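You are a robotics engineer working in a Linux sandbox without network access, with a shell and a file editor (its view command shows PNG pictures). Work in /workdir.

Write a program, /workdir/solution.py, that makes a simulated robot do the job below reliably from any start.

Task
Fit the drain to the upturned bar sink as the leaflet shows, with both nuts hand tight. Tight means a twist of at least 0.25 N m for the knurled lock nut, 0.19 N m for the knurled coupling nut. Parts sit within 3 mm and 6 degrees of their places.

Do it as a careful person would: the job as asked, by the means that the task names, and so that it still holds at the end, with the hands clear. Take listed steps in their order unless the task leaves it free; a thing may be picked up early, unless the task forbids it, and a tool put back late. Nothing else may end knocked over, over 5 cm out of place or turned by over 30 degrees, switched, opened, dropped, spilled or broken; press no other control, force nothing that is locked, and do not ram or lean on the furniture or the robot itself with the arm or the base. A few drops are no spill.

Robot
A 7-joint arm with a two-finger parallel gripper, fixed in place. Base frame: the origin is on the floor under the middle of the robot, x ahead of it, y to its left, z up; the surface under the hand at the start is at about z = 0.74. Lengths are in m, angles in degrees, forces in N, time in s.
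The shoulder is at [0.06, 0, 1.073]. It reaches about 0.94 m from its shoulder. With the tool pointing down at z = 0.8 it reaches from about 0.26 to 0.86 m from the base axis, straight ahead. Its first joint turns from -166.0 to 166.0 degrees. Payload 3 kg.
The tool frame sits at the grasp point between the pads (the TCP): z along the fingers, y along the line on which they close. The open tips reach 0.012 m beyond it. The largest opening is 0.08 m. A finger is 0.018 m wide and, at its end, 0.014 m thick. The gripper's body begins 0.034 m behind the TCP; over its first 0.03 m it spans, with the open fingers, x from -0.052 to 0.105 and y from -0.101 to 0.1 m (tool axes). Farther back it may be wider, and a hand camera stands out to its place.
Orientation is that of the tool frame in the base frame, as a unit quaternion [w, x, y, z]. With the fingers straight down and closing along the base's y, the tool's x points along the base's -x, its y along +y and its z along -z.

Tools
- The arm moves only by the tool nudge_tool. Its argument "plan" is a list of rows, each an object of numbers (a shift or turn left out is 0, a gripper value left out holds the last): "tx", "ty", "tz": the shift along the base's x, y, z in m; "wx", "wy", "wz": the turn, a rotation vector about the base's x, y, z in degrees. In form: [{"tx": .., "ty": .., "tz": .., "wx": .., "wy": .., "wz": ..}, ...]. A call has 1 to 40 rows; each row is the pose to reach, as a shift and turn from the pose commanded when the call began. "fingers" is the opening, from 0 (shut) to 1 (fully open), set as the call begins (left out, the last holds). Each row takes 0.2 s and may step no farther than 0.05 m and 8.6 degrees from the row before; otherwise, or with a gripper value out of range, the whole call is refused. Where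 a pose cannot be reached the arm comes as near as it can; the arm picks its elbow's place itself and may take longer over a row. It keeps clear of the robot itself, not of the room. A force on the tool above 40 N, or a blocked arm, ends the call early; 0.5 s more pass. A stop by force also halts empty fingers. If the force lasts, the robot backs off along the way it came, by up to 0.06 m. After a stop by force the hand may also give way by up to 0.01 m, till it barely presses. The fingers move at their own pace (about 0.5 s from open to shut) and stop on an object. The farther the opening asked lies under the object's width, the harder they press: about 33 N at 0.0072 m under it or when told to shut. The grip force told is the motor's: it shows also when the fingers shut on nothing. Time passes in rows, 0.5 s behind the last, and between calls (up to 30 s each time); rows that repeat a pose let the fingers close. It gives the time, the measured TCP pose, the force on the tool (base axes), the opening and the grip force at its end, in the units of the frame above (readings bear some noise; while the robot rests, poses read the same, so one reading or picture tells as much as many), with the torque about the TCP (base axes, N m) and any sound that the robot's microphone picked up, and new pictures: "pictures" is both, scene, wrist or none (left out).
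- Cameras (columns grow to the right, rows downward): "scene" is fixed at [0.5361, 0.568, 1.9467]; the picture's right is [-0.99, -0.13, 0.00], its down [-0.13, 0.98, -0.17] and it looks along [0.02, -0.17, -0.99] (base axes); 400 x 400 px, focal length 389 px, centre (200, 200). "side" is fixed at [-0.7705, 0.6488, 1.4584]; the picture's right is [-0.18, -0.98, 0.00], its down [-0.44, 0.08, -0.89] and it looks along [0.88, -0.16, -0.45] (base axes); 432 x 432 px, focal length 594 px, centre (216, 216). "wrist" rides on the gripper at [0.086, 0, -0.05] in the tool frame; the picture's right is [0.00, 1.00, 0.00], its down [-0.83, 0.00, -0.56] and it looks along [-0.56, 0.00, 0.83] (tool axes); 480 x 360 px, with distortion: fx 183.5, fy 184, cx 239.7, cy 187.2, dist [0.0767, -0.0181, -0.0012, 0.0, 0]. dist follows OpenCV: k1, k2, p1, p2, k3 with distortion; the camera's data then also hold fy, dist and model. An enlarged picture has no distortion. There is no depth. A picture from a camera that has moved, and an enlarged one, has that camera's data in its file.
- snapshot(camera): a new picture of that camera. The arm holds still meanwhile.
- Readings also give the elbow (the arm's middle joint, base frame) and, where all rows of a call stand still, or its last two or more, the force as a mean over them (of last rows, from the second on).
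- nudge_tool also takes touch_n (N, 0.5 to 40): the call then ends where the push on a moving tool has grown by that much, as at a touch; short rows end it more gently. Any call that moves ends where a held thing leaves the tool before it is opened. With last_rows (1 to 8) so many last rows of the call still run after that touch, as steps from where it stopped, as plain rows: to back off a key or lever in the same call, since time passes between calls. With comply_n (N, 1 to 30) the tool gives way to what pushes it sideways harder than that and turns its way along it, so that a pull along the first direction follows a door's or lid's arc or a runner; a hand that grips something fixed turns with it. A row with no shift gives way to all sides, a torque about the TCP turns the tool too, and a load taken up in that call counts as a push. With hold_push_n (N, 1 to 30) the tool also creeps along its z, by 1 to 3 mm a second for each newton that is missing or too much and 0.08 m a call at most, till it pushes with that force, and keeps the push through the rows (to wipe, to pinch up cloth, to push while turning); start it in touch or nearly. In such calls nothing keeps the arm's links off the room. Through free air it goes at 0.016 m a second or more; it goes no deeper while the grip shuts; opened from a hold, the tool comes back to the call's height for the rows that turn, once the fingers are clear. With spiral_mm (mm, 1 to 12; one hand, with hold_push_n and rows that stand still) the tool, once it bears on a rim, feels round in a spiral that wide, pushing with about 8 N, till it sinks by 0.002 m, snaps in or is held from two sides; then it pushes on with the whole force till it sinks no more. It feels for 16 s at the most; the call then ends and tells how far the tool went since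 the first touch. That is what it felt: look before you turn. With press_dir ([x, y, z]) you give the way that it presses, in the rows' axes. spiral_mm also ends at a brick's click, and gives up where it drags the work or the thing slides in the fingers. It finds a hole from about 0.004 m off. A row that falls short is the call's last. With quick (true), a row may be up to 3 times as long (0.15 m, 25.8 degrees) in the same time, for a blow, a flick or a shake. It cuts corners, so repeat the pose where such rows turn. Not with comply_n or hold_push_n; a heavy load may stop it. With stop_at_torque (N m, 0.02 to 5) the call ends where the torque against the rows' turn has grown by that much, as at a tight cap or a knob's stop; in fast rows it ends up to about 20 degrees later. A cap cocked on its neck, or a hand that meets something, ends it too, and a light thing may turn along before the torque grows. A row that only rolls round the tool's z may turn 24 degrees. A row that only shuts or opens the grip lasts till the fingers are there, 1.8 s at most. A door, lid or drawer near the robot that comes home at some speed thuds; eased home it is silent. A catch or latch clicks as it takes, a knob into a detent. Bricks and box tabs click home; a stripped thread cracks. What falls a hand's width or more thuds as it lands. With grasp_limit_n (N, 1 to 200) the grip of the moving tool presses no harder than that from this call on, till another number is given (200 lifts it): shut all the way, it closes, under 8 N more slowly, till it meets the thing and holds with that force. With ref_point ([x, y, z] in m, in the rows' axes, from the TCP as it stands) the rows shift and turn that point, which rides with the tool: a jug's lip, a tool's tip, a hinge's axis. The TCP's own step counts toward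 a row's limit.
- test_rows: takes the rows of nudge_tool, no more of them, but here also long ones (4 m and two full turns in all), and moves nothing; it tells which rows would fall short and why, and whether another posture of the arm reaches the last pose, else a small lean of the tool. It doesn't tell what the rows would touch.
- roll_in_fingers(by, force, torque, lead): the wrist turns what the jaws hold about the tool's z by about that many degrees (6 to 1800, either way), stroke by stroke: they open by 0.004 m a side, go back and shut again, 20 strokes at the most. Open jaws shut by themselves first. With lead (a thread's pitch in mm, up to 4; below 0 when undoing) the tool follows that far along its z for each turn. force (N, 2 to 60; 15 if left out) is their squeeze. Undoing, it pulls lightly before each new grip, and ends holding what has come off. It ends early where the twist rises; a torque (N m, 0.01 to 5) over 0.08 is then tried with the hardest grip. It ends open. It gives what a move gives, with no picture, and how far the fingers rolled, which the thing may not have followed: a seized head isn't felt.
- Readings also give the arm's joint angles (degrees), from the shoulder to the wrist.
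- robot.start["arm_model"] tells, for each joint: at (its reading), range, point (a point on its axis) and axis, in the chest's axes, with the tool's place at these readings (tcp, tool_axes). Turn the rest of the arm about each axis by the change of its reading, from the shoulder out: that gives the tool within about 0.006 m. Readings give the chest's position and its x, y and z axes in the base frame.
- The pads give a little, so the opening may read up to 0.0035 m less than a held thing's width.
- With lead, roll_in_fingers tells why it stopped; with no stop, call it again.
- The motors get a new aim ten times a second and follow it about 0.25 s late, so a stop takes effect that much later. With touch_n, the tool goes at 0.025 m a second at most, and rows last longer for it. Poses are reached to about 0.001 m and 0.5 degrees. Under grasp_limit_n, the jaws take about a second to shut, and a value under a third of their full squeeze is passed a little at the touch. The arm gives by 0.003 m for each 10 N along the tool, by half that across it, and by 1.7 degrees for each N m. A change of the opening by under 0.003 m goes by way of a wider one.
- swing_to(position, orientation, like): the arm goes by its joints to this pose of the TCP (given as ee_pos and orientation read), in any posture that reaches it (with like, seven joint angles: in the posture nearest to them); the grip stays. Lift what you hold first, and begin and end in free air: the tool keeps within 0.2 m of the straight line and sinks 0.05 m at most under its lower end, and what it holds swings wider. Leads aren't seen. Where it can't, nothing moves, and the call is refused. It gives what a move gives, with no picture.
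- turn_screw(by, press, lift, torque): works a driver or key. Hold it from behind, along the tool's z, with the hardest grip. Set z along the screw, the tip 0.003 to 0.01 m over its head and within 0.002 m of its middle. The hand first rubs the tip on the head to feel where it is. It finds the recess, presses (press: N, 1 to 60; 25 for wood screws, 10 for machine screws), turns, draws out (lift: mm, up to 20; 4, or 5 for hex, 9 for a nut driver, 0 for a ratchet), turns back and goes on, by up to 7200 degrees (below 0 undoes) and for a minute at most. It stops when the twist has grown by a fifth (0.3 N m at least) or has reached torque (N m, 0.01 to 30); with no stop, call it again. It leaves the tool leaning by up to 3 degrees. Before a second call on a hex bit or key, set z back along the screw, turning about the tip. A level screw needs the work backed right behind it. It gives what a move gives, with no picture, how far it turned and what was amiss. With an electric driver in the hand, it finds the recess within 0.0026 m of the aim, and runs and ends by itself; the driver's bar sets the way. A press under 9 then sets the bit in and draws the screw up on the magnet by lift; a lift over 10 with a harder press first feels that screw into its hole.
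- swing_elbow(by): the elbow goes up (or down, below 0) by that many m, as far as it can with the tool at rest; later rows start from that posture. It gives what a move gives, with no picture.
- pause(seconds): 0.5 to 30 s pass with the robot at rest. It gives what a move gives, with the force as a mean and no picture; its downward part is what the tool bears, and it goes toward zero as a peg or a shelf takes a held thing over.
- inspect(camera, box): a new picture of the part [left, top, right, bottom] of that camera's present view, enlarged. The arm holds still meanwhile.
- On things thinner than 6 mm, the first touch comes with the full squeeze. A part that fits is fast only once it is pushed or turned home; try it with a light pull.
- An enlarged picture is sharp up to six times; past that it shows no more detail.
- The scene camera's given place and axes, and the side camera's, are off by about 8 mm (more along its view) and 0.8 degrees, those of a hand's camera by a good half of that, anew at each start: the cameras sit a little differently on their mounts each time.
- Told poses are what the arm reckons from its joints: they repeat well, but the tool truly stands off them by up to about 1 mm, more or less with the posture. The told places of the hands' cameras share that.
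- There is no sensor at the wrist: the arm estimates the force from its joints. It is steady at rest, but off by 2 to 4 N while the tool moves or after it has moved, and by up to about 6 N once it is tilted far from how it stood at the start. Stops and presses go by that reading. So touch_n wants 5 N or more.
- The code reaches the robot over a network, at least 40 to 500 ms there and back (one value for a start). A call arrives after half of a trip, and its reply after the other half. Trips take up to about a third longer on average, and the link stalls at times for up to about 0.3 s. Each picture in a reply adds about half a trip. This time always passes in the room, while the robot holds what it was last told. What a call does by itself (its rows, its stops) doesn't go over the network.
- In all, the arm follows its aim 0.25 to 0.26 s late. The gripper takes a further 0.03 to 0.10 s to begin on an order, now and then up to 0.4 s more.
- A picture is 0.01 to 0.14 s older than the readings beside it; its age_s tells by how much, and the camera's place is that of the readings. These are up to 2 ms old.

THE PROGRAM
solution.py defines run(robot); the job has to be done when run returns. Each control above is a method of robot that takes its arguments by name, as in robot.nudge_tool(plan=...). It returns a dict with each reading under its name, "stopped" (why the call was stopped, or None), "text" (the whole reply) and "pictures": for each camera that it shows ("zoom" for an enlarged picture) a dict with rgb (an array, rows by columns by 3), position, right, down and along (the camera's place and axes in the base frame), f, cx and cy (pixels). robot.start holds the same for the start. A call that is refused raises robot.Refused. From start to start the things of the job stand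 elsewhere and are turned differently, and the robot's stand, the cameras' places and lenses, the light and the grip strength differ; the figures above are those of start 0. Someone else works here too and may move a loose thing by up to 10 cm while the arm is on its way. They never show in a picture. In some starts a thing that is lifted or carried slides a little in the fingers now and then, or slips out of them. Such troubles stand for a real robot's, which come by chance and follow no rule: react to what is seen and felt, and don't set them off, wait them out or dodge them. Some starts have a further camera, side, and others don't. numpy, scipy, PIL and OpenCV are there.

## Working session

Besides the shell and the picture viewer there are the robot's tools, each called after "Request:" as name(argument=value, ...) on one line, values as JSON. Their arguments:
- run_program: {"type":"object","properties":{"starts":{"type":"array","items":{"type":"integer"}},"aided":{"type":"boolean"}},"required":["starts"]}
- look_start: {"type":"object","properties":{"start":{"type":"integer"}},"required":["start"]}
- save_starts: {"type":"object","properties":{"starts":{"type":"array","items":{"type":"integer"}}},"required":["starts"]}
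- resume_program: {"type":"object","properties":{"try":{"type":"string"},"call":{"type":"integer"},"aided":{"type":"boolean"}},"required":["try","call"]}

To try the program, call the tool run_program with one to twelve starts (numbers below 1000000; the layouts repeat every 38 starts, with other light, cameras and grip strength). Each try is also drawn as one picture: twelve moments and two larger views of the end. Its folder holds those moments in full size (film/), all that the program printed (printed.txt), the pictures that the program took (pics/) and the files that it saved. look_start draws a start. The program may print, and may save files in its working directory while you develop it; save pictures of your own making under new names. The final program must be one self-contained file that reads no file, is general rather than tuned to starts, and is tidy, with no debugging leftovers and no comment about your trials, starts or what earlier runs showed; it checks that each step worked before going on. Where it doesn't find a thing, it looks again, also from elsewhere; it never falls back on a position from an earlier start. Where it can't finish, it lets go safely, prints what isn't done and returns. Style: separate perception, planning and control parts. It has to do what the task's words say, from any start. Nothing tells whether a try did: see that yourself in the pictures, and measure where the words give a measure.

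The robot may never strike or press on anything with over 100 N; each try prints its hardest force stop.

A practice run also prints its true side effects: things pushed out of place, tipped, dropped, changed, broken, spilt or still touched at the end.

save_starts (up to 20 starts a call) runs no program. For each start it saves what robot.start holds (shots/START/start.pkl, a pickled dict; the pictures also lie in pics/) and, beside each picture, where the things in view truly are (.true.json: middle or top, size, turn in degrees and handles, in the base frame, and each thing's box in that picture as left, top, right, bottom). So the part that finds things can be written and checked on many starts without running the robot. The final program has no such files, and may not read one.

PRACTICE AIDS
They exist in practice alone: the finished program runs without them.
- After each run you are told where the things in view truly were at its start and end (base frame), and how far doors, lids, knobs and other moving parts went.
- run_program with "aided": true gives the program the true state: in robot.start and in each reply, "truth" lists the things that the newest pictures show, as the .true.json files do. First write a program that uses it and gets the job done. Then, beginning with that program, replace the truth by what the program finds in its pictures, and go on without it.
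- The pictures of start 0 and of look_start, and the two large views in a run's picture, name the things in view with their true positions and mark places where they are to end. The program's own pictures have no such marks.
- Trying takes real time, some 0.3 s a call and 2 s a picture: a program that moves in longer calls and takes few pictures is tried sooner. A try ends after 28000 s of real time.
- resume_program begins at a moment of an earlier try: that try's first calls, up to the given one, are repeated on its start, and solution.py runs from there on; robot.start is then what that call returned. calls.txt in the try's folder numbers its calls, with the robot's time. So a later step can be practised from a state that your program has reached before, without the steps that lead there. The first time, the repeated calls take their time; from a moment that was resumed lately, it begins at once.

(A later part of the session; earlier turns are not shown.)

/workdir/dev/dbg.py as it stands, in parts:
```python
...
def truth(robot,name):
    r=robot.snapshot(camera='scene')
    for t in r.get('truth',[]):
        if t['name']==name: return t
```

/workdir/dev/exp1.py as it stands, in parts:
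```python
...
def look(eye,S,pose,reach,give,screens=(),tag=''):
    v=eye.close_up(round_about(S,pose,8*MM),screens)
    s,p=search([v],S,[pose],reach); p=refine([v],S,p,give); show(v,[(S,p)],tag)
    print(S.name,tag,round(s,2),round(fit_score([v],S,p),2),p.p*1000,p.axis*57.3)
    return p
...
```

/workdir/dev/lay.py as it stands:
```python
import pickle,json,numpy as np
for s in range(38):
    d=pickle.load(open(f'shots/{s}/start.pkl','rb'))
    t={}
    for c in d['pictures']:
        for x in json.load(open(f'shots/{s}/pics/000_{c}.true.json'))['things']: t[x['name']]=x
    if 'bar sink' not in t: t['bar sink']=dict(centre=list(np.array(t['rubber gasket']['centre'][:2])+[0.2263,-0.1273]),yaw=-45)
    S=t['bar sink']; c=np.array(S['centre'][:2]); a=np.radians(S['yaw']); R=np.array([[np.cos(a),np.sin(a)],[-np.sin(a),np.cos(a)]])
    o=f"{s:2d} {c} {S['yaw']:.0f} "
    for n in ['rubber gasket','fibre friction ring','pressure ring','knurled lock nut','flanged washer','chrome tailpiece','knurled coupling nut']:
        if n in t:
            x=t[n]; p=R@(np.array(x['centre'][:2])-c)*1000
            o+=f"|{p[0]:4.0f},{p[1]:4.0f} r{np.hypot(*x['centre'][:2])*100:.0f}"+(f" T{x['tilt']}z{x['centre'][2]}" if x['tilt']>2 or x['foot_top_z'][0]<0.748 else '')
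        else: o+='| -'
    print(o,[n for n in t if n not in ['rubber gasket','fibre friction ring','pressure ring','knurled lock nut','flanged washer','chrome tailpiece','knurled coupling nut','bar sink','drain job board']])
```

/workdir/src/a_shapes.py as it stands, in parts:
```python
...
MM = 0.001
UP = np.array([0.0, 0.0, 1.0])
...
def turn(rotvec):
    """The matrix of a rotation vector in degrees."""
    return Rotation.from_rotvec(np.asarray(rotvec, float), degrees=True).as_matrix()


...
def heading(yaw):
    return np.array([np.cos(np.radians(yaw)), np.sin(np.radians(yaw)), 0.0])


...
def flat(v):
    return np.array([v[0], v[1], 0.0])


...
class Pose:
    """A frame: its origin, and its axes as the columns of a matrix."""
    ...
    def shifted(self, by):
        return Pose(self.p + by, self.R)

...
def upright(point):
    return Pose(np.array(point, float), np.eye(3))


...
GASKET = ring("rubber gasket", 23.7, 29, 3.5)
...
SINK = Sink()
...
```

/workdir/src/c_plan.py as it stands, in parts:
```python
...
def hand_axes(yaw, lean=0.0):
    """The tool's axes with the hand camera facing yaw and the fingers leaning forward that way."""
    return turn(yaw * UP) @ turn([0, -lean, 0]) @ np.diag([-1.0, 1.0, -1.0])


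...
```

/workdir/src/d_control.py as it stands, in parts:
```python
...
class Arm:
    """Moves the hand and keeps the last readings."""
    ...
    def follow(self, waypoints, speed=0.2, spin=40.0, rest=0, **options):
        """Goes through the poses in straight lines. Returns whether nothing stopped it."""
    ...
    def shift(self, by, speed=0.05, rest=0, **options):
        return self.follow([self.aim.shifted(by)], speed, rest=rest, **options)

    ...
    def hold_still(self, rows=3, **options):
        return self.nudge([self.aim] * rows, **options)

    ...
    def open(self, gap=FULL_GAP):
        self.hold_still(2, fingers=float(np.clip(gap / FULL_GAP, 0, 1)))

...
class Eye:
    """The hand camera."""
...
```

```bash
cd /workdir; cat src/d_control.py dev/dbg.py dev/exp1.py dev/exp3.py dev/build.sh dev/lib.py
```

```text
# ======================================================================================
# Control
# ======================================================================================

class Arm:
    """Moves the hand and keeps the last readings."""
    ROW_TIME = 0.2
    MOST_ROWS = 36

    def __init__(self, robot):
        self.robot = robot
        self.kinematics = Kinematics(robot.start)
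        self.read(robot.start)
        self.aim = self.pose

    def read(self, reply):
        w, x, y, z = reply["orientation"]
        self.pose = Pose(np.array(reply["ee_pos"], float), Rotation.from_quat([x, y, z, w]).as_matrix())
        self.joints = np.array(reply["joint angles"], float)
        self.force = np.array(reply.get("mean force", reply["contact_force"]), float)
        self.gap, self.stopped, self.reply = reply["finger_gap"], reply["stopped"], reply

    def call(self, tool, **arguments):
        self.read(getattr(self.robot, tool)(**arguments))
        return self.reply

    def nudge(self, poses, **options):
        """Runs one row to each pose. Returns whether the last was reached."""
        names = ("tx", "ty", "tz", "wx", "wy", "wz")
        rows = [np.r_[pose.p - self.aim.p, rotvec_of(pose.R @ self.aim.R.T)] for pose in poses]
        reply = self.call("nudge_tool", plan=[dict(zip(names, map(float, row))) for row in rows], **options)
        reached = not self.stopped and "out of reach" not in reply["text"]
        self.aim = poses[-1] if reached else self.pose
        return reached

    def follow(self, waypoints, speed=0.2, spin=40.0, rest=0, **options):
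        """Goes through the poses in straight lines. Returns whether nothing stopped it."""
        path, last = [], self.aim
        for goal in waypoints:
            shift, rotvec = goal.p - last.p, rotvec_of(goal.R @ last.R.T)
            count = int(np.ceil(max(np.linalg.norm(shift) / speed, np.linalg.norm(rotvec) / spin, 1e-6) / self.ROW_TIME))
            path += [Pose(last.p + shift * k / count, turn(rotvec * k / count) @ last.R) for k in range(1, count + 1)]
            last = goal
        while path:
            rows = []
            while path and len(rows) < self.MOST_ROWS and np.linalg.norm(rotvec_of(path[0].R @ self.aim.R.T)) < 150:
                rows.append(path.pop(0))
            if not self.nudge(rows + rows[-1:] * (0 if path else rest), **options):
                return False
        return True

    def shift(self, by, speed=0.05, rest=0, **options):
        return self.follow([self.aim.shifted(by)], speed, rest=rest, **options)

    def resync(self, share=1.0):
        """In free air: takes the measured pose for the commanded one."""
        self.aim = Pose(self.aim.p + share * (self.pose.p - self.aim.p),
                        turn(share * rotvec_of(self.pose.R @ self.aim.R.T)) @ self.aim.R)

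    def settle(self, pose, within=0.3 * MM):
        """Goes exactly to a pose close by. The arm ignores tiny steps, so each try comes in from above."""
        for _ in range(3):
            self.follow([pose.shifted(2 * MM * UP), pose], 0.05, rest=1)
            miss = np.linalg.norm(flat(self.pose.p - pose.p))
            self.resync(0.6)
            if miss < within:
                break

    def hold_still(self, rows=3, **options):
        return self.nudge([self.aim] * rows, **options)

    def sweep(self, goal, joints):
        """The poses on the way to the goal when all joints turn evenly to the given angles."""
        count = int(np.abs(joints - self.joints).max() / 5) + 1
        return [self.kinematics.forward(self.joints + (joints - self.joints) * k / count)[0] for k in range(1, count)] + [goal]

    def open(self, gap=FULL_GAP):
        self.hold_still(2, fingers=float(np.clip(gap / FULL_GAP, 0, 1)))

    def grip(self, force):
        self.hold_still(7, fingers=0.0, grasp_limit_n=float(force))


class Eye:
    """The hand camera."""

    def __init__(self, robot, arm):
        self.robot, self.arm = robot, arm
        self.lens = View(robot.start["pictures"]["wrist"])
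        self.told_on_tool = arm.kinematics.tool.inverse() @ self.lens.told
        self.mount = upright(np.zeros(3))

    def view_of(self, picture, screens=()):
        hand = [(block, self.arm.pose) for block in finger_blocks(self.arm.gap) + [PALM]]
        return View(picture, self.mount, hand + list(screens))

    def whole(self, screens=()):
        return self.view_of(self.robot.snapshot(camera="wrist")["pictures"]["wrist"], screens)

    def close_up(self, points, screens=()):
        """An enlarged picture round the points."""
        xy = self.lens.project(np.array(points), self.arm.pose @ self.told_on_tool @ self.mount)
        middle, half = (xy.max(axis=0) + xy.min(axis=0)) / 2, (xy.max(axis=0) - xy.min(axis=0)) / 2
        half = self.lens.size / 2 * np.clip((half / (self.lens.size / 2)).max(), 1 / 6, 1)
        middle = np.clip(middle, half, self.lens.size - half)
        box = [int(v) for v in np.r_[middle - half, middle + half]]
        return self.view_of(self.robot.inspect(camera="wrist", box=box)["pictures"]["zoom"], screens)


def round_about(shape, pose, margin):
    """Points that frame a round thing."""
    return pose.to_world([(shape.radius + margin) * heading(a) + side * (shape.height / 2 + margin / 2) * UP
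                          for a in range(0, 360, 30) for side in (-1, 1)])



# ---- debugging harness (development only) ----
import pickle as _pk
np.set_printoptions(precision=2,suppress=True,linewidth=200)
_STD=('t','ee_pos','orientation','contact_force','moment','finger_gap','gripper_force','joint angles','elbow','chest position','chest axes',"joints allow a turn about the tool's z of",'mean force','stops so far')
_call=Arm.call
def _traced(self,tool,**a):
    r=_call(self,tool,**a)
    o={k:(round(v,3) if isinstance(v,float) else v) for k,v in a.items() if k not in('plan','position','orientation','like')}
    print(f"   [{r['t']:.0f}] {tool[:5]} n{len(a.get('plan',[]))} {o or ''} p{np.round(self.pose.p*1000,1)} F{self.force.round(1)} Mz{r['moment'][2]} g{self.gap*1000:.1f}/{r['gripper_force']} j3 {self.joints[2]:.0f}",' | '.join(x for x in r['text'].split('\n') if x.split(':')[0] not in _STD))
    return r
Arm.call=_traced
_n=[0]
def show(view,items,tag=''):
    im=view.rgb[...,::-1].copy()
    for shape,pose in items:
        for p in visible_outline(view,shape,pose,2*MM)[1]: cv2.circle(im,tuple(np.round(p*8).astype(int)),5,(0,255,0),-1,cv2.LINE_AA,3)
    _n[0]+=1; cv2.imwrite(f'd{_n[0]:03d}_{tag}.png',im)
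def truth(robot,name):
    r=robot.snapshot(camera='scene')
    for t in r.get('truth',[]):
        if t['name']==name: return t
def calib(arm,eye,guess):
    az=azimuth(guess.p-arm.kinematics.shoulder); views=[]
    arm.follow([Pose(guess.p+0.15*UP,hand_axes(az))])
    for yaw,lean,back,up in ((0,0,-0.04,0.10),(0,28,0.03,0.07),(80,0,0,0.04),(80,-20,-0.06,0.08),(-70,0,0,0.04),(0,0,0,0.04)):
        arm.follow([Pose(guess.p+up*UP-back*heading(az+yaw),hand_axes(az+yaw,lean))],rest=3)
        views.append(eye.close_up(guess.to_world([(x,y,z) for x in(-.06,.06) for y in (-.06,.06) for z in (-0.047,)]+[(0,0,0.02)])))
    eye.mount,sink,e=calibrate(views,guess)
    print('mount',eye.mount.p*1000,rotvec_of(eye.mount.R),'sink',sink.p*1000,rotvec_of(sink.R),e)
    for v in views: show(v,[(SINK,sink)],'cal')
    return sink
def look(eye,S,pose,reach,give,screens=(),tag=''):
    v=eye.close_up(round_about(S,pose,8*MM),screens)
    s,p=search([v],S,[pose],reach); p=refine([v],S,p,give); show(v,[(S,p)],tag)
    print(S.name,tag,round(s,2),round(fit_score([v],S,p),2),p.p*1000,p.axis*57.3)
    return p
def pick(arm,eye,S,t,yaw,force,below,board,lean=0):
    pose=upright(t['centre']); R=hand_axes(yaw,lean)
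    arm.follow([Pose(flat(arm.pose.p)+0.96*UP,arm.pose.R),Pose(flat(pose.p)+0.96*UP,R),Pose(pose.p+(S.height/2+0.04)*UP,R)],rest=3,fingers=1.0)
    pose=look(eye,S,pose,[6*MM,6*MM,3*MM],(3,3,3,3,3,0),tag='hover')
    g=pose.p+below*UP; g[2]=max(g[2],board+13.5*MM)
    arm.follow([Pose(g+0.01*UP,R)],0.08,rest=2); arm.follow([Pose(g,R)],0.03,rest=2); arm.settle(Pose(g,R))
    pose=look(eye,S,pose,[3*MM]*3,(3,3,3,3,3,0),tag='down')
    print('rel',arm.pose.to_local(pose.p)*1000)
    arm.grip(force); held=arm.pose.inverse()@pose
    arm.shift(0.04*UP,rest=3)
    pose=look(eye,S,arm.pose@held,[4*MM]*3,(3,3,3,6,6,0),tag='held'); held=arm.pose.inverse()@pose
    print('held',held.p*1000,held.axis*57.3)
    return held
def over(arm,eye,S,held,sink,yaw,height,lean=0):
    R=hand_axes(yaw,lean); p=sink.p+(height+S.height/2)*UP-R@held.p
    arm.follow([Pose(flat(arm.pose.p)+max(0.96,p[2]+0.02)*UP,arm.pose.R),Pose(flat(p)+max(0.96,p[2]+0.02)*UP,R),Pose(p,R)],rest=3); arm.settle(Pose(p,R))
    pose=look(eye,S,arm.pose@held,[4*MM]*3,(3,3,3,6,6,0),[(SINK,sink)],tag='over'); held=arm.pose.inverse()@pose
    print('held',held.p*1000,held.axis*57.3)
    v=eye.close_up(sink.to_world([(x,y,z) for x in(-.05,.05) for y in (-.05,.05) for z in (-0.047,0)]),[(S,pose)])
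    s2=refine([v],SINK,sink,(1,1,1,0,0,0.2)); print('sink again',(s2.p-sink.p)*1000); show(v,[(SINK,s2),(S,pose)],'sink')
    R=turn_onto(pose.axis,UP)@arm.pose.R; p=s2.p+(height+S.height/2)*UP-R@held.p
    arm.settle(Pose(p,R),0.15*MM)
    return held
def run(robot):
    arm=Arm(robot); eye=Eye(robot,arm); T={t['name']:t for t in robot.start['truth']}
    sink=calib(arm,eye,Pose(np.array([*T['bar sink']['centre'][:2],0.907]),turn(-45*UP)))
    board=sink.p[2]-SINK.HEIGHT; floor=sink.p[2]-0.048
    def grip(force):
        if force==0: arm.hold_still(5,fingers=55/80,grasp_limit_n=5.0)
        else: arm.hold_still(7, fingers=0.0, grasp_limit_n=float(force))
    arm.grip=grip
    for S,force,yaw,lean in ((GASKET,0,45,0),(FIBRE_RING,8,45,0),(PRESSURE_RING,25,-45,0),(LOCK_NUT,25,45,10)):
        held=pick(arm,eye,S,T[S.name],yaw,force,0.004 if S is not LOCK_NUT else 0.007,board,lean=lean)
        held=over(arm,eye,S,held,sink,45,0.012)
        z=max(sink.p[2]-0.031,floor+S.height/2+held.p[2]+0.001)
        if S is GASKET: z=sink.p[2]-0.021+held.p[2]
        arm.shift((z-arm.pose.p[2])*UP,0.02,rest=2,touch_n=6)
        look(eye,S,arm.pose@held,[4*MM]*3,(3,3,3,6,6,0),[(SINK,sink)],tag='low')
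        arm.open(0.07); arm.follow([Pose(sink.p+0.03*UP,hand_axes(45))],0.06,rest=3)
        pose=look(eye,S,upright([*sink.p[:2],floor+S.height/2+0.007*(S is LOCK_NUT)]),[2*MM,2*MM,6*MM],(3,3,3,6,6,0),[(SINK,sink)],tag='placed')
        floor+=S.height
        print(truth(robot,S.name))
    arm.follow([Pose(np.array([*sink.p[:2],pose.p[2]+0.004]),hand_axes(45))],0.06,rest=1)
    for k in range(3):
        arm.call('roll_in_fingers',by=720,force=15,torque=0.4,lead=2.2); arm.resync()
        print(arm.reply['text'])
        pose=look(eye,S,pose,[2*MM,2*MM,6*MM],(3,3,3,6,6,0),[(SINK,sink)],tag='rolled')
        print(truth(robot,S.name))
#!/bin/bash
# build.sh [extra files]: solution.py = src/*.py + extras
cd /workdir; cat src/*.py "$@" > solution.py; python3 -c "compile(open('solution.py').read(),'s','exec')"
import sys,glob,pickle,json,os
sys.path.insert(0,'/workdir/dev')
from mont import mont
for _f in sorted(glob.glob('/workdir/src/*.py')): exec(compile(open(_f).read(),_f,'exec'))
np.set_printoptions(precision=4,suppress=True,linewidth=200)
def draw(view,items,scale=1):
    im=cv2.resize(view.rgb[...,::-1],None,fx=scale,fy=scale,interpolation=cv2.INTER_CUBIC)
    for shape,pose in items:
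        for p in visible_outline(view,shape,pose,2*MM)[1]: cv2.circle(im,tuple(np.round(((p+.5)*scale-.5)*8).astype(int)),5,(0,255,0),-1,cv2.LINE_AA,3)
    return im
def loadpic(path):
    j=json.load(open(path[:-4]+'.json')); j['rgb']=cv2.imread(path)[...,::-1].copy(); return j
def truth_of(s):
    t={}
    for f in glob.glob(f'/workdir/shots/{s}/pics/*.true.json'):
        for x in json.load(open(f))['things']: t[x['name']]=x
    if 'bar sink' not in t: t['bar sink']=dict(centre=list(np.array(t['rubber gasket']['centre'][:2])+[0.2263,-0.1273])+[0.828],yaw=-45)
    return t
def sink_of(s): return Pose(np.array([*truth_of(s)['bar sink']['centre'][:2],0.907]),turn(-45*UP))
def start_of(s): return pickle.load(open(f'/workdir/shots/{s}/start.pkl','rb'))
```

```bash
cd /workdir; python3 dev/lay.py; tail -60 runs/010_start0/printed.txt; ls start0 start0/pics shots/0 shots/0/pics; cat shots/0/pics/000_scene.true.json | head -80
```

```text
 0 [0.463 0.491] -45 |-250, -69 r66|-361, -49 r73|-186,  32 r74|-302,  95 r83| 240, -30 r68| 175, -91 r60| 313, 119 r85 []
 1 [0.463 0.562] -45 |-250, -70 r73|-360, -50 r80|-194, 146 r91|-438, -95 r81| 182, -10 r72| 184, -88 r65| 290,   6 r76 []
 2 [0.463 0.491] -45 |-250, -69 r66|-361, -49 r73|-204,  36 r75|-332,  93 r84| 400,  33 r80| 354,-131 r64| 190, 120 r81 []
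 3 [0.392 0.35 ] -45 |-250, -70 r51|-359, -49 r58|-318, 151 r73|-226,  28 r59| 267, 127 r72| 318,-117 r54| 354,  21 r67 []
 4 [0.463 0.421] -45 |-250, -70 r60|-360, -50 r66|-385,  65 r78|-250,-149 r52| 343,  15 r74| 221,  74 r74| 362, -55 r69 []
 5 [0.428 0.527] -45 |-250, -70 r68|-360, -50 r76|-271,  11 r77|-239, 165 r90 T16z0.754| 244,-151 r55| 302,  69 r78| 204, -28 r66 []
 6 [0.499 0.385] -45 |-251, -70 r58|-361, -49 r64|-344, 141 r81|-216,  95 r73| 327, -93 r67| 211,  51 r74| 296,  45 r77 []
 7 [0.357 0.456] -45 |-250, -70 r60|-360, -50 r68|-401, 103 r83|-298, 157 r82| 406, -14 r65| 216, 155 r74| 321,-132 r51 []
 8 [0.357 0.385] -45 |-250, -69 r53|-361, -49 r61|-352, 106 r73|-224, 156 r72| 193, -66 r49| 261, 141 r71| 194,   7 r56 []
 9 [0.392 0.491] -45 |-250, -69 r64|-360, -49 r72|-354, 153 r89|-383,  32 r80| 357,  -8 r68| 187, -96 r54| 226, 144 r78 []
10 [0.357 0.385] -45 |-250, -69 r53|-361, -49 r61|-308, 164 r76 T16z0.752|-347,  39 r67| 351,-110 r53| 272,  -4 r58| 193,-159 r40 []
11 [0.286 0.456] -45 |-250, -70 r59|-360, -50 r68|-296, 156 r80|-295,  50 r71| 171,  18 r55| 276,   1 r55| 370,  12 r59 []
12 [0.3923 0.4917] -45 |-250, -70 r64|-360, -49 r72|-271,  94 r80|-375,  85 r84| 205, -30 r61| 338,-114 r58| 317,  -1 r67 []
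13 [0.357 0.385] -45 |-250, -69 r53|-361, -49 r61|-322,-153 r51|-192, 165 r72 T16z0.754| 335,  79 r68| 356, -35 r59| 186,-122 r44 []
14 [0.357 0.385] -45 |-250, -69 r53|-361, -49 r61|-213,  11 r58|-402,  93 r75| 281, -35 r55| 399, -58 r60| 207,  40 r60 []
15 [0.428 0.527] -45 |-250, -70 r68|-360, -50 r76|-244,  80 r82|-376,  76 r87| 399,  28 r78| 214,-161 r53| 325, -86 r64 []
16 [0.392 0.421] -45 |-250, -70 r57|-359, -49 r65|-199,  41 r65|-346, 104 r77| 187,-100 r50| 317,  37 r68| 392,  33 r71 []
17 [0.463 0.491] -45 |-250, -69 r66|-361, -49 r73|-275,   5 r74|-348,  93 r85| 382,  65 r82| 251, 108 r82| 439, -21 r78 []
18 [0.322 0.421] -45 |-250, -71 r56|-360, -50 r64|-247,  70 r67|-285, 153 r77| 275,  40 r60| 282, 122 r68| 361,  32 r63 []
19 [0.428 0.456] -45 |-250, -70 r62|-360, -50 r69|-200,-168 r51|-389, 122 r85| 292, 107 r78| 216, 154 r80| 412, -35 r71 []
20 [0.463 0.421] -45 |-250, -70 r60|-360, -50 r66|-320,-153 r55|-363, 137 r83| 227,   1 r68| 315,  60 r77| 234,-165 r53 []
21 [0.3573 0.4557] -45 |-250, -70 r60|-360, -50 r68|-244,-168 r51|-322,  29 r72| 190,  71 r66| 326,-140 r50| 217,-112 r49 []
22 [0.499 0.527] -45 |-250, -71 r71|-360, -50 r77|-243,  33 r80|-272,-144 r65| 294,-105 r68| 420, -20 r81| 187, -54 r69 []
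23 [0.428 0.456] -45 |-250, -70 r62|-360, -50 r69|-250,-158 r54|-199, 141 r80| 211,-134 r53| 334,-136 r58| 215,  59 r71 []
24 [0.4983 0.4557] -45 |-250, -70 r64|-360, -49 r71|-204, 119 r81|-314, 144 r87| 194,-122 r60| 281, 113 r85| 204, 128 r84 []
25 [0.428 0.456] -45 |-250, -70 r62|-360, -50 r69|-232,  78 r75|-269,-164 r54| 370, -46 r68| 281, -78 r61| 202, 134 r78 []
26 [0.3923 0.4207] -45 |-250, -70 r57|-360, -49 r65|-213, 130 r74|-333,-151 r55| 382, -64 r63| 199, -82 r52| 369,   8 r68 []
27 [0.392 0.421] -45 |-250, -70 r57|-359, -49 r65|-341, 140 r80|-209,  18 r64| 372,-109 r58| 204,-151 r46| 218, -21 r59 []
28 [0.499 0.456] -45 |-250, -71 r64|-360, -50 r71|-206, 103 r80|-284,-143 r59| 259, 122 r85| 347,  59 r83| 261,-159 r59 []
29 [0.4633 0.4917] -45 |-250, -70 r66|-360, -50 r73|-359,-138 r66|-319, 145 r89| 281, -28 r70| 194,-148 r56| 335,-105 r65 []
30 [0.357 0.456] -45 |-250, -70 r60|-360, -50 r68|-242,  85 r73|-375,  51 r77| 407, -83 r60| 315, -42 r59| 214, 120 r71 []
31 [0.3573 0.4557] -45 |-250, -70 r60|-360, -50 r68|-201,-156 r50|-372, 135 r84| 328,  88 r71| 192,-126 r47| 317,  -5 r62 []
32 [0.428 0.456] -45 |-250, -70 r62|-360, -50 r69|-251, 162 r83 T17z0.753|-388,-136 r64| 368, -93 r64| 409,  39 r77| 256,-163 r52 []
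33 [0.4983 0.5267] -45 |-250, -70 r71|-360, -49 r77|-232,  35 r80|-384,  41 r87| 211,-166 r59| 205,  29 r78| 389,  -5 r81 []
34 [0.499 0.456] -45 |-250, -71 r64|-360, -50 r71|-322,  76 r81|-416,  46 r82| 259,-143 r61| 204,   8 r72| 234, 144 r86 []
35 [0.428 0.456] -45 |-250, -70 r62|-360, -50 r69|-334,-154 r59|-199,  74 r73| 349,-103 r62| 217,  62 r71| 223,-153 r51 []
36 [0.4983 0.3857] -45 |-250, -70 r58|-360, -49 r64|-258, 134 r78|-389,  84 r77| 292, 133 r84| 275,-117 r62| 211,  77 r76 []
37 [0.4283 0.3857] -45 |-250, -70 r55|-360, -50 r62|-404,  32 r71|-268, 153 r77| 210, -40 r59| 200,  74 r69| 403, -95 r65 []
   [149] nudge n14 {'touch_n': 6} p[463.5 490.9 894.8] F[-0.6 -0.2  1.1] Mz0.29 g56.2/22.7 j3 -4 stopped in row 12: the force on the tool changed by as much as was asked; the commanded pose now lies on the row's line, as far along as the tool got
knurled lock nut low 0.55 0.65 [463.46 490.46 887.14] [ 0.07  0.01 57.3 ]
   [150] nudge n2 {'fingers': 0.875} p[463.5 490.9 894.8] F[-0.4 -0.1  0.9] Mz0.3 g70.2/0.1 j3 -4 
   [152] nudge n7  p[463.2 491.9 937.3] F[ 0.1 -0.  -0.7] Mz-0.09 g70.2/0.0 j3 -4 
knurled lock nut placed 0.57 0.71 [462.81 490.29 888.26] [-0.3  -0.48 57.3 ]
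{'name': 'knurled lock nut', 'centre': [0.463, 0.491, 0.886], 'size': [0.057, 0.057, 0.013], 'yaw': -98.0, 'tilt': 0, 'foot_top_z': [0.88, 0.893]}
   [154] nudge n5  p[463.7 491.6 892.6] F[0.8 0.1 0.8] Mz0.16 g70.2/0.1 j3 -3 
   [206] roll_ n0 {'by': 720, 'force': 15, 'torque': 0.4, 'lead': 2.2} p[463.5 491.1 888.3] F[-0.1  0.1  0. ] Mz-0.02 g72.0/0.1 j3 9 fingers rolled: 720.0 | strokes: 6
t: 205.7
ee_pos: [0.4635, 0.4911, 0.8883]
orientation: [-0.002, -0.381, 0.924, 0.0]
contact_force: [-0.1, 0.1, 0.1]
mean force: [-0.12, 0.08, 0.0]
moment: [-0.13, -0.13, -0.02]
finger_gap: 0.072
gripper_force: 0.1
joint angles: [41.9, 28.4, 9.3, 107.6, -6.1, 44.7, 9.7]
elbow: [0.2161, 0.1581, 1.312]
chest position: [0.0001, -0.0, 1.0731]
chest axes: [[1.0, 0.0, 0.0], [0.0, 1.0, 0.0], [0.0, 0.0, 1.0]]
fingers rolled: 720.0
strokes: 6
knurled lock nut rolled 0.46 0.63 [463.32 490.57 883.18] [ 0.3   0.23 57.3 ]
{'name': 'knurled lock nut', 'centre': [0.463, 0.491, 0.882], 'size': [0.057, 0.057, 0.013], 'yaw': -90.0, 'tilt': 0, 'foot_top_z': [0.876, 0.889]}
   [244] roll_ n0 {'by': 720, 'force': 15, 'torque': 0.4, 'lead': 2.2} p[463.2 491.3 886.8] F[0.6 0.  0.4] Mz-0.06 g69.4/0.0 j3 13 fingers rolled: 376.0 | strokes: 5 | stopped: the twist at the wrist rose to the torque asked for
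t: 244.4
ee_pos: [0.4632, 0.4913, 0.8868]
orientation: [-0.001, -0.526, 0.85, 0.001]
contact_force: [0.7, 0.1, 0.7]
mean force: [0.62, 0.04, 0.45]
moment: [-0.23, -0.01, -0.06]
finger_gap: 0.0694
gripper_force: 0.0
joint angles: [38.7, 28.8, 12.7, 107.8, -8.7, 44.4, -7.4]
elbow: [0.2219, 0.1528, 1.311]
chest position: [0.0001, -0.0, 1.0731]
chest axes: [[1.0, 0.0, 0.0], [0.0, 1.0, 0.0], [0.0, 0.0, 1.0]]
fingers rolled: 376.0
strokes: 5
stopped: the twist at the wrist rose to the torque asked for
knurled lock nut rolled 0.49 0.6 [462.87 489.85 881.4 ] [ 0.18  0.61 57.3 ]
{'name': 'knurled lock nut', 'centre': [0.463, 0.491, 0.88], 'size': [0.057, 0.057, 0.013], 'yaw': -99.0, 'tilt': 0, 'foot_top_z': [0.873, 0.886]}
   [261] roll_ n0 {'by': 720, 'force': 15, 'torque': 0.4, 'lead': 2.2} p[463.  491.5 886.8] F[0.3 0.7 0.1] Mz0.0 g70.7/0.0 j3 13 fingers rolled: 59.0 | strokes: 2 | stopped: the twist at the wrist rose to the torque asked for
t: 260.7
ee_pos: [0.463, 0.4915, 0.8868]
orientation: [0.001, -0.517, 0.856, 0.001]
contact_force: [0.5, 0.7, 0.1]
mean force: [0.26, 0.74, 0.06]
moment: [-0.12, -0.07, 0.0]
finger_gap: 0.0707
gripper_force: 0.0
joint angles: [38.2, 28.7, 13.3, 108.0, -9.1, 44.1, -5.8]
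elbow: [0.2228, 0.152, 1.3121]
chest position: [0.0001, -0.0, 1.0731]
chest axes: [[1.0, 0.0, 0.0], [0.0, 1.0, 0.0], [0.0, 0.0, 1.0]]
fingers rolled: 59.0
strokes: 2
stopped: the twist at the wrist rose to the torque asked for
knurled lock nut rolled 0.48 0.6 [462.51 489.7  881.37] [ 0.13  0.65 57.3 ]
{'name': 'knurled lock nut', 'centre': [0.463, 0.491, 0.88], 'size': [0.057, 0.057, 0.013], 'yaw': -99.0, 'tilt': 0, 'foot_top_z': [0.873, 0.886]}
shots/0:
pics
start.pkl

shots/0/pics:
000_scene.json
000_scene.png
000_scene.true.json
000_side.json
000_side.png
000_side.true.json
000_wrist.json
000_wrist.png
000_wrist.true.json

start0:
pics

start0/pics:
000_scene.json
000_scene.png
000_side.json
000_side.png
000_wrist.json
000_wrist.png
{"time_s": 0.0, "things": [{"name": "rubber gasket", "centre": [0.237, 0.619, 0.759], "size": [0.058, 0.058, 0.004], "yaw": -45.0, "tilt": 0, "foot_top_z": [0.757, 0.76], "box": [290, 286, 309, 306]}, {"name": "fibre friction ring", "centre": [0.173, 0.711, 0.758], "size": [0.058, 0.058, 0.002], "yaw": -45.0, "tilt": 0, "foot_top_z": [0.757, 0.759], "box": [309, 321, 328, 341]}, {"name": "pressure ring", "centre": [0.354, 0.645, 0.753], "size": [0.058, 0.058, 0.009], "yaw": -140.0, "tilt": 0, "foot_top_z": [0.749, 0.758], "box": [250, 290, 269, 310]}, {"name": "flanged washer", "centre": [0.612, 0.3, 0.758], "size": [0.036, 0.036, 0.018], "yaw": -147.0, "tilt": 2, "foot_top_z": [0.749, 0.768], "box": [183, 172, 195, 183]}, {"name": "chrome tailpiece", "centre": [0.523, 0.303, 0.794], "size": [0.036, 0.036, 0.09], "yaw": -41.0, "tilt": 0, "foot_top_z": [0.749, 0.839], "box": [211, 171, 223, 188]}, {"name": "knurled lock nut", "centre": [0.317, 0.772, 0.755], "size": [0.057, 0.057, 0.013], "yaw": -99.0, "tilt": 0, "foot_top_z": [0.749, 0.762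], "box": [258, 335, 278, 357]}, {"name": "knurled coupling nut", "centre": [0.768, 0.354, 0.757], "size": [0.048, 0.048, 0.016], "yaw": -105.0, "tilt": 0, "foot_top_z": [0.749, 0.765], "box": [129, 180, 146, 197]}, {"name": "bar sink", "centre": [0.463, 0.491, 0.828], "size": [0.28, 0.28, 0.158], "yaw": -45.0, "tilt": 0, "foot_top_z": [0.749, 0.907], "box": [171, 188, 287, 304]}]}
```

View /workdir/start0/pics/000_scene.png

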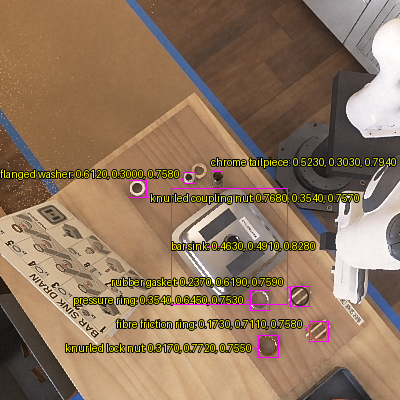

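View /workdir/start0/pics/000_wrist.png

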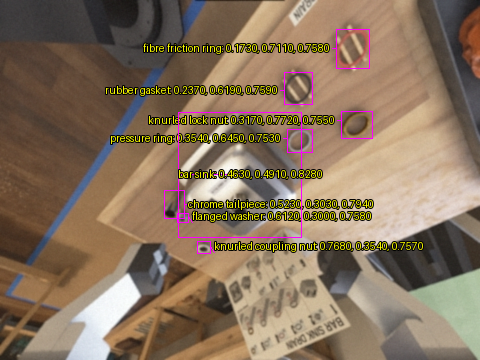

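View /workdir/start0/pics/000_side.png

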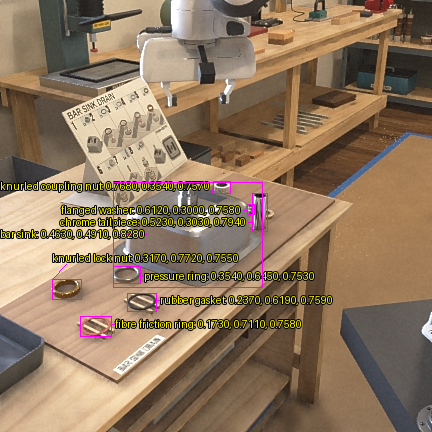

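```bash
cd /workdir; ls runs runs/00[1-4]*/pics pics | head -120
```

```text
pics:

runs:
003_start0
004_start0
005_start0
006_start0
007_start0
008_start0
009_start0
010_start0

runs/003_start0/pics:
000_scene.json
000_scene.png
000_side.json
000_side.png
000_wrist.json
000_wrist.png
002_wrist.json
002_wrist.png
003_zoom.json
003_zoom.png
004_zoom.json
004_zoom.png
005_zoom.json
005_zoom.png
006_zoom.json
006_zoom.png
007_zoom.json
007_zoom.png
012_wrist.json
012_wrist.png
013_zoom.json
013_zoom.png
018_wrist.json
018_wrist.png
019_zoom.json
019_zoom.png
023_wrist.json
023_wrist.png
024_zoom.json
024_zoom.png
029_wrist.json
029_wrist.png
030_zoom.json
030_zoom.png
035_wrist.json
035_wrist.png
036_zoom.json
036_zoom.png
041_wrist.json
041_wrist.png
042_zoom.json
042_zoom.png
047_wrist.json
047_wrist.png
048_zoom.json
048_zoom.png
053_wrist.json
053_wrist.png
054_zoom.json
054_zoom.png

runs/004_start0/pics:
000_scene.json
000_scene.png
000_side.json
000_side.png
000_wrist.json
000_wrist.png
002_wrist.json
002_wrist.png
003_zoom.json
003_zoom.png
004_zoom.json
004_zoom.png
005_zoom.json
005_zoom.png
006_zoom.json
006_zoom.png
007_zoom.json
007_zoom.png
008_zoom.json
008_zoom.png
012_wrist.json
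012_wrist.png
013_zoom.json
013_zoom.png
015_wrist.json
015_wrist.png
016_zoom.json
016_zoom.png
021_wrist.json
021_wrist.png
022_zoom.json
022_zoom.png
027_wrist.json
027_wrist.png
028_zoom.json
028_zoom.png
033_wrist.json
033_wrist.png
034_zoom.json
034_zoom.png
040_wrist.json
040_wrist.png
041_zoom.json
041_zoom.png
046_wrist.json
046_wrist.png
047_zoom.json
047_zoom.png
```

```bash
cd /workdir; python3 dev/mont.py dev/a.png 3 1 runs/003_start0/pics/00[3-7]_zoom.png runs/003_start0/pics/002_wrist.png; cat dev/mont.py
```

```text
import sys,cv2,numpy as np,os
def mont(out,files,cols,scale=1.0,label=True):
    ims=[]
    for f in files:
        im=cv2.imread(f) if isinstance(f,str) else f
        if scale!=1: im=cv2.resize(im,None,fx=scale,fy=scale,interpolation=cv2.INTER_CUBIC if scale>1 else cv2.INTER_AREA)
        if label and isinstance(f,str): cv2.putText(im,os.path.basename(f)[:-4],(3,12),0,0.45,(0,0,255),1)
        ims.append(im)
    H=max(i.shape[0] for i in ims);W=max(i.shape[1] for i in ims)
    rows=(len(ims)+cols-1)//cols
    o=np.zeros((H*rows,W*cols,3),np.uint8)
    for k,i in enumerate(ims): o[k//cols*H:k//cols*H+i.shape[0],k%cols*W:k%cols*W+i.shape[1]]=i
    cv2.imwrite(out,o)
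if __name__=='__main__':
    mont(sys.argv[1],sys.argv[4:],int(sys.argv[2]),float(sys.argv[3]))
```

View /workdir/dev/a.png

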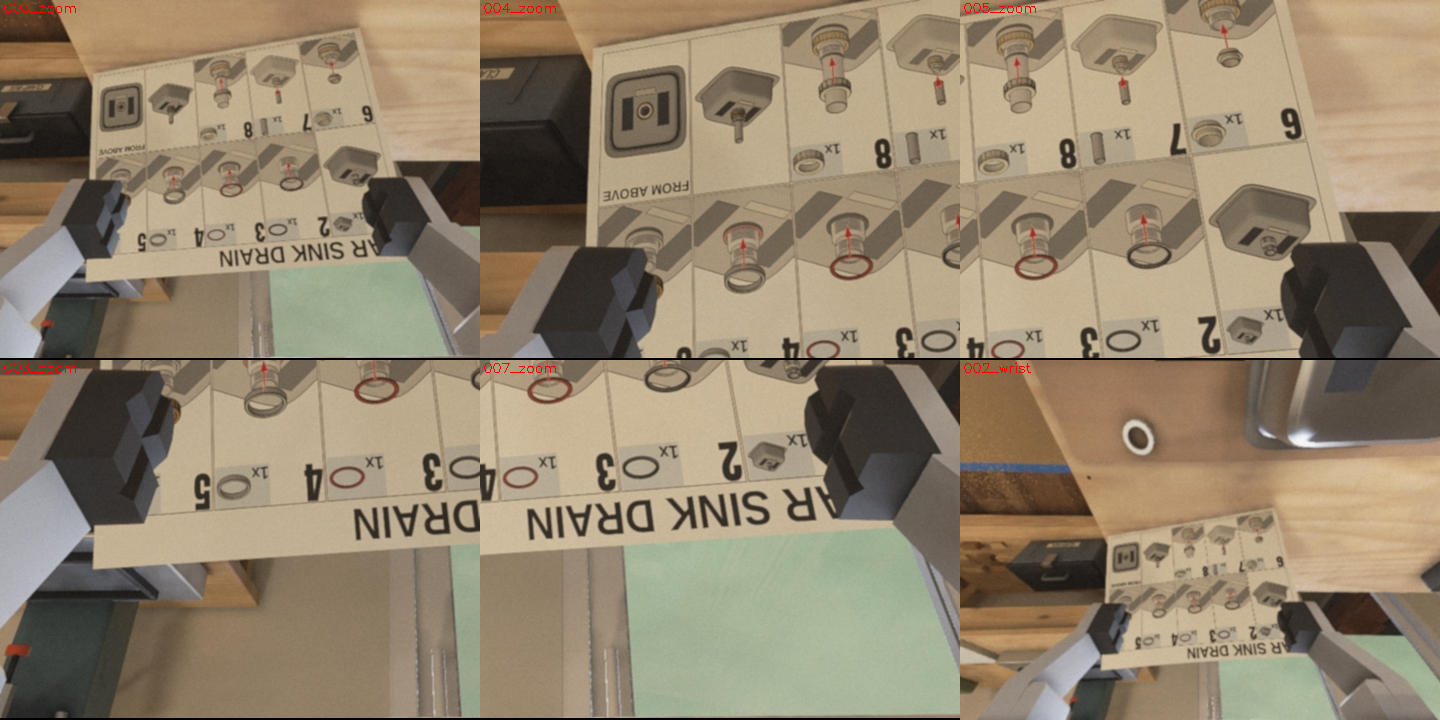

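```bash
cd /workdir; ls runs/008_start0 runs/010_start0 | tr '\n' ' '; python3 dev/mont.py dev/a.png 3 0.9 runs/008_start0/d00[7-9]*.png runs/008_start0/d01[0-2]*.png runs/010_start0/d00[89]*.png runs/010_start0/d010*.png; sed -n 1,45p runs/010_start0/printed.txt | cut -c1-220
```

```text
runs/008_start0: calls.txt d001_cal.png d002_cal.png d003_cal.png d004_cal.png d005_cal.png d006_cal.png d007_hover.png d008_down.png d009_held.png d010_over.png d011_sink.png d012_low.png d013_placed.png d014_hover.png d015_down.png d016_held.png d017_over.png d018_sink.png d019_low.png d020_placed.png d021_hover.png d022_down.png d023_held.png d024_over.png d025_sink.png d026_low.png d027_placed.png d028_hover.png d029_down.png d030_held.png d031_over.png d032_sink.png d033_low.png d034_placed.png film film.png pics printed.txt solution.py  runs/010_start0: calls.txt d001_cal.png d002_cal.png d003_cal.png d004_cal.png d005_cal.png d006_cal.png d007_hover.png d008_down.png d009_held.png d010_over.png d011_sink.png d012_low.png d013_placed.png d014_hover.png d015_down.png d016_held.png d017_over.png d018_sink.png d019_low.png d020_placed.png d021_hover.png d022_down.png d023_held.png d024_over.png d025_sink.png d026_low.png d027_placed.png d028_hover.png d029_down.png d030_held.png d031_over.png d032_sink.png d033_low.png d034_placed.png d035_rolled.png d036_rolled.png d037_rolled.png film film.png pics printed.txt solution.py    [2] nudge n7  p[ 462.6  491.4 1057.2] F[ 0.3 -0.1  0.3] Mz0.12 g80.0/0.1 j3 -4 
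   [4] nudge n5  p[ 488.6  522.2 1006.8] F[0.5 0.2 0.7] Mz0.11 g80.0/0.2 j3 -4 
   [6] nudge n7  p[443.9 467.9 977.3] F[-0.6  0.7 -0.4] Mz0.1 g80.0/0.1 j3 -3 
   [9] nudge n14  p[462.7 491.6 947. ] F[0.6 0.1 0.9] Mz0.12 g80.0/0.1 j3 7 
   [11] nudge n6  p[423.9 536.6 987. ] F[1.3 0.7 0.9] Mz0.07 g80.0/0.1 j3 4 
   [15] nudge n18  p[461.6 494.  949.4] F[-0.5  0.3 -0.4] Mz-0.05 g80.0/0.0 j3 -13 
   [17] nudge n4  p[463.  490.9 947. ] F[0.6 0.6 0.3] Mz0.05 g80.0/0.1 j3 -14 
   [20] nudge n12  p[462.9 491.6 947.2] F[-0.  -0.1 -0.6] Mz0.15 g80.0/0.0 j3 -5 
mount [-1.54  4.06  0.74] [ 0.35 -0.    0.54] sink [463.53 490.98 907.1 ] [  0.     0.   -45.21] 0.4713118393322019
   [25] nudge n15 {'fingers': 1.0} p[236.9 619.  800.7] F[-0.3 -0.1 -0.9] Mz0.04 g80.0/0.1 j3 1 
rubber gasket hover 0.53 0.7 [237.29 618.46 759.  ] [ 0.6   0.62 57.29]
   [26] nudge n4  p[236.9 618.5 773.1] F[-0.2  0.3 -0.1] Mz0.19 g80.0/0.0 j3 1 
   [28] nudge n4  p[236.9 618.6 763.1] F[-0.1  0.4  1.3] Mz0.1 g80.0/0.1 j3 1 
   [29] nudge n3  p[237.2 618.8 763. ] F[-0.4  0.4  1.5] Mz0.09 g80.0/0.0 j3 1 
   [30] nudge n3  p[237.2 618.8 763.1] F[-0.9  1.6  1.2] Mz0.05 g80.0/0.1 j3 1 
   [31] nudge n3  p[237.6 618.6 763.3] F[-0.2  0.1  1.3] Mz0.11 g80.0/0.1 j3 2 
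rubber gasket down 0.54 0.77 [237.52 618.52 759.27] [ 0.45  0.4  57.3 ]
rel [0.07 0.01 4.03]
   [35] nudge n5 {'fingers': 0.688, 'grasp_limit_n': 5.0} p[237.6 618.6 763.3] F[-0.1  0.1  1.3] Mz0.11 g52.8/1.1 j3 2 
   [37] nudge n8  p[237.9 618.2 802.7] F[ 0.7  0.8 -0.2] Mz0.13 g55.8/0.1 j3 2 
rubber gasket held 0.06 0.09 [237.1  619.35 799.81] [ 0.27  0.02 57.3 ]
held [-0.26  1.38  2.89] [  0.05  -0.19 -57.3 ]
   [41] nudge n15  p[464.4 489.4 923.2] F[ 0.6 -0.3 -0.2] Mz0.22 g55.8/0.0 j3 -4 
   [42] nudge n3  p[464.3 489.5 923.3] F[-0.4 -0.3  0.1] Mz0.1 g55.8/0.1 j3 -4 
   [43] nudge n3  p[464.3 489.6 923.4] F[0.2 0.5 0.1] Mz0.03 g55.8/0.0 j3 -4 
rubber gasket over 0.07 0.12 [459.68 488.7  918.4 ] [-0.26 -0.6  57.3 ]
held [3.91 2.65 4.99] [  0.54  -0.39 -57.3 ]
sink again [-0.24 -0.28  0.42]
   [45] nudge n3  p[468.4 492.  926.2] F[-0.5  0.2  1. ] Mz0.08 g55.8/0.1 j3 -4 
   [46] nudge n3  p[467.9 491.8 926.6] F[-0.5  0.7  0.6] Mz0.07 g55.8/0.0 j3 -4 
   [47] nudge n3  p[467.9 491.8 926.7] F[0.  0.5 0.5] Mz0.02 g55.8/0.0 j3 -4 
   [50] nudge n11 {'touch_n': 6} p[467.9 491.2 890.6] F[-0.6  0.1  1. ] Mz-0.03 g55.8/0.1 j3 -4 
rubber gasket low 0.11 0.14 [462.88 489.53 882.22] [ 0.21 -0.31 57.3 ]
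   [51] nudge n2 {'fingers': 0.875} p[467.9 491.3 890.6] F[-0.6 -0.1  0.8] Mz-0.04 g69.8/0.1 j3 -4 
   [53] nudge n7  p[463.7 490.8 936.7] F[ 0.6  0.9 -1.3] Mz0.02 g69.8/0.1 j3 -4 
rubber gasket placed 0.12 0.1 [465.54 493.01 856.53] [ 0.74 -1.52 57.27]
{'name': 'rubber gasket', 'centre': [0.237, 0.618, 0.759], 'size': [0.058, 0.058, 0.004], 'yaw': -45.0, 'tilt': 0, 'foot_top_z': [0.757, 0.76]}
   [58] nudge n19 {'fingers': 1.0} p[172.7 710.  798.7] F[ 0.5 -0.2  0.3] Mz-0.02 g79.8/0.0 j3 2 
fibre friction ring hover 0.59 0.76 [173.72 710.15 758.56] [ 0.22  0.12 57.3 ]
   [59] nudge n4  p[173.1 710.  772.5] F[1.2 0.3 1.1] Mz-0.05 g79.8/0.0 j3 2 
   [60] nudge n4  p[173.2 709.9 762.2] F[0.5 1.1 1.4] Mz0.02 g79.8/0.1 j3 2 
   [62] nudge n3  p[173.2 709.9 762.7] F[0.5 0.9 0.5] Mz-0.03 g79.8/0.1 j3 2 
   [63] nudge n3  p[174.3 709.7 761.9] F[-0.4  1.6 -0.3] Mz-0.09 g79.8/0.1 j3 3 
   [64] nudge n3  p[174.  710.5 762.8] F[-0.3  0.6  0. ] Mz-0.1 g79.8/0.1 j3 3 
fibre friction ring down 0.6 0.83 [173.73 710.21 758.55] [ 0.39  0.4  57.3 ]
```

View /workdir/dev/a.png

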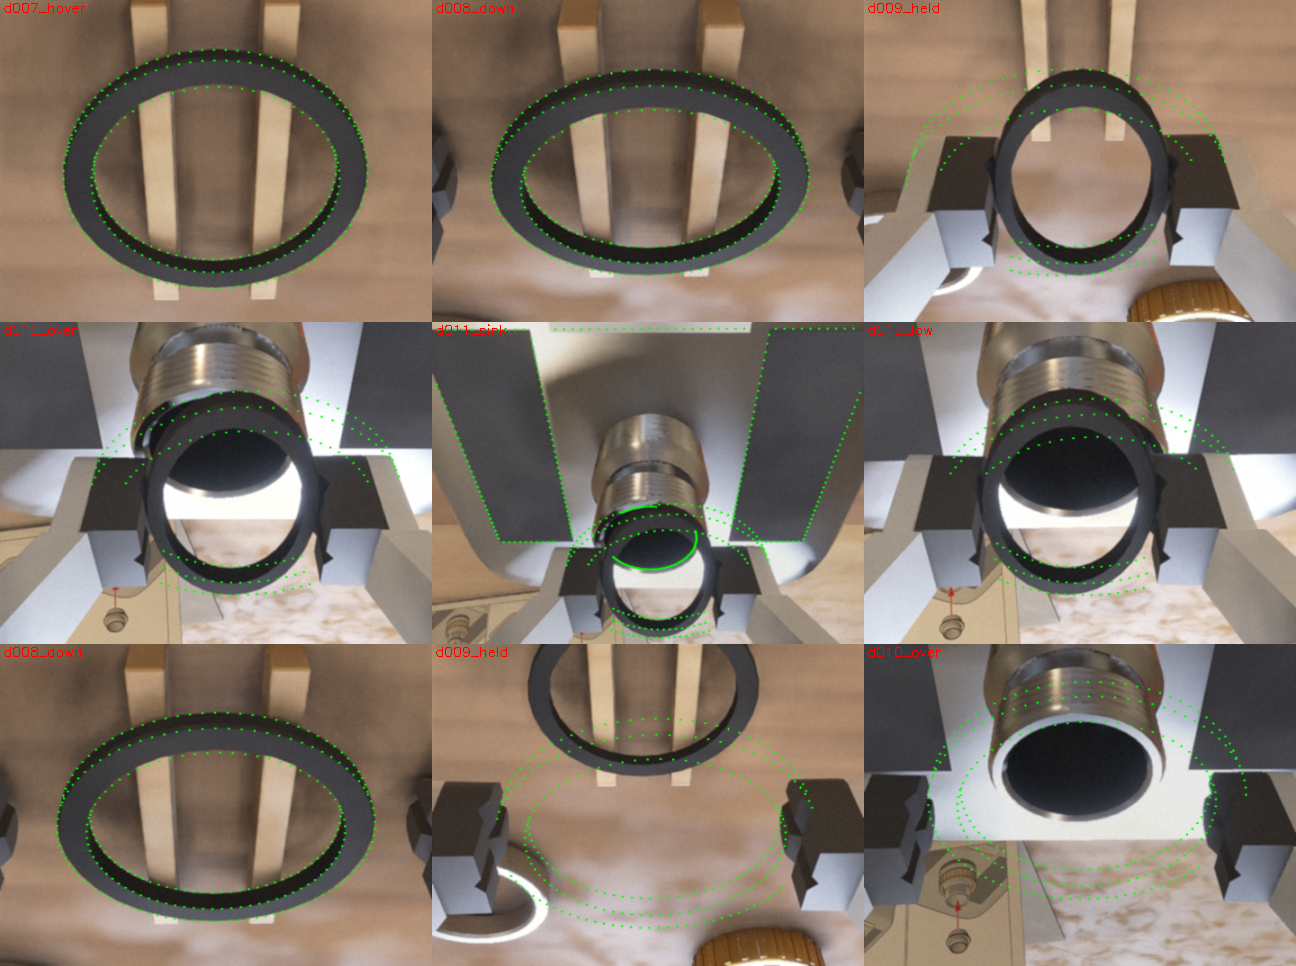

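```bash
cd /workdir; cat > dev/exp4.py <<'EOF'
def run(robot):
    arm=Arm(robot); eye=Eye(robot,arm); T={t['name']:t for t in robot.start['truth']}
    eye.mount=Pose(np.array([-1.57,4.05,0.8])*MM,turn([0.35,0.03,0.52]))
    sink=Pose(np.array([463.5,491,907.0])*MM,turn(-45.2*UP)); board=sink.p[2]-SINK.HEIGHT
    S=GASKET; pose=upright(T[S.name]['centre']); R=hand_axes(45)
    arm.follow([Pose(flat(pose.p)+0.96*UP,R),Pose(pose.p+0.04*UP,R)],rest=3,fingers=1.0)
    for gap,lim in ((53,200),(51,200),(48,200),(45,200),(50,3),(0,1)):
        pose=look(eye,S,pose,[6*MM,6*MM,3*MM],(3,3,3,3,3,0),tag='hover')
        g=pose.p+0.004*UP
        arm.follow([Pose(g,R)],0.05,rest=2); arm.hold_still(2,fingers=64/80,grasp_limit_n=200)
        arm.hold_still(6,fingers=gap/80,grasp_limit_n=lim); arm.hold_still(3)
        arm.shift(0.02*UP,rest=3)
        arm.shift(0.03*heading(0),0.2); arm.shift(-0.03*heading(0),0.2,rest=3)
        look(eye,S,pose.shifted(0.02*UP),[1*MM]*3,(1,1,1,1,1,0),tag=f'held{gap}')
        print(truth(robot,S.name))
        arm.shift(-0.02*UP,0.03,rest=2,touch_n=6); arm.open(0.075); arm.follow([Pose(pose.p+0.04*UP,R)],rest=3)
EOF
dev/build.sh dev/dbg.py dev/exp1.py dev/exp4.py
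```

```text
(no output)
```

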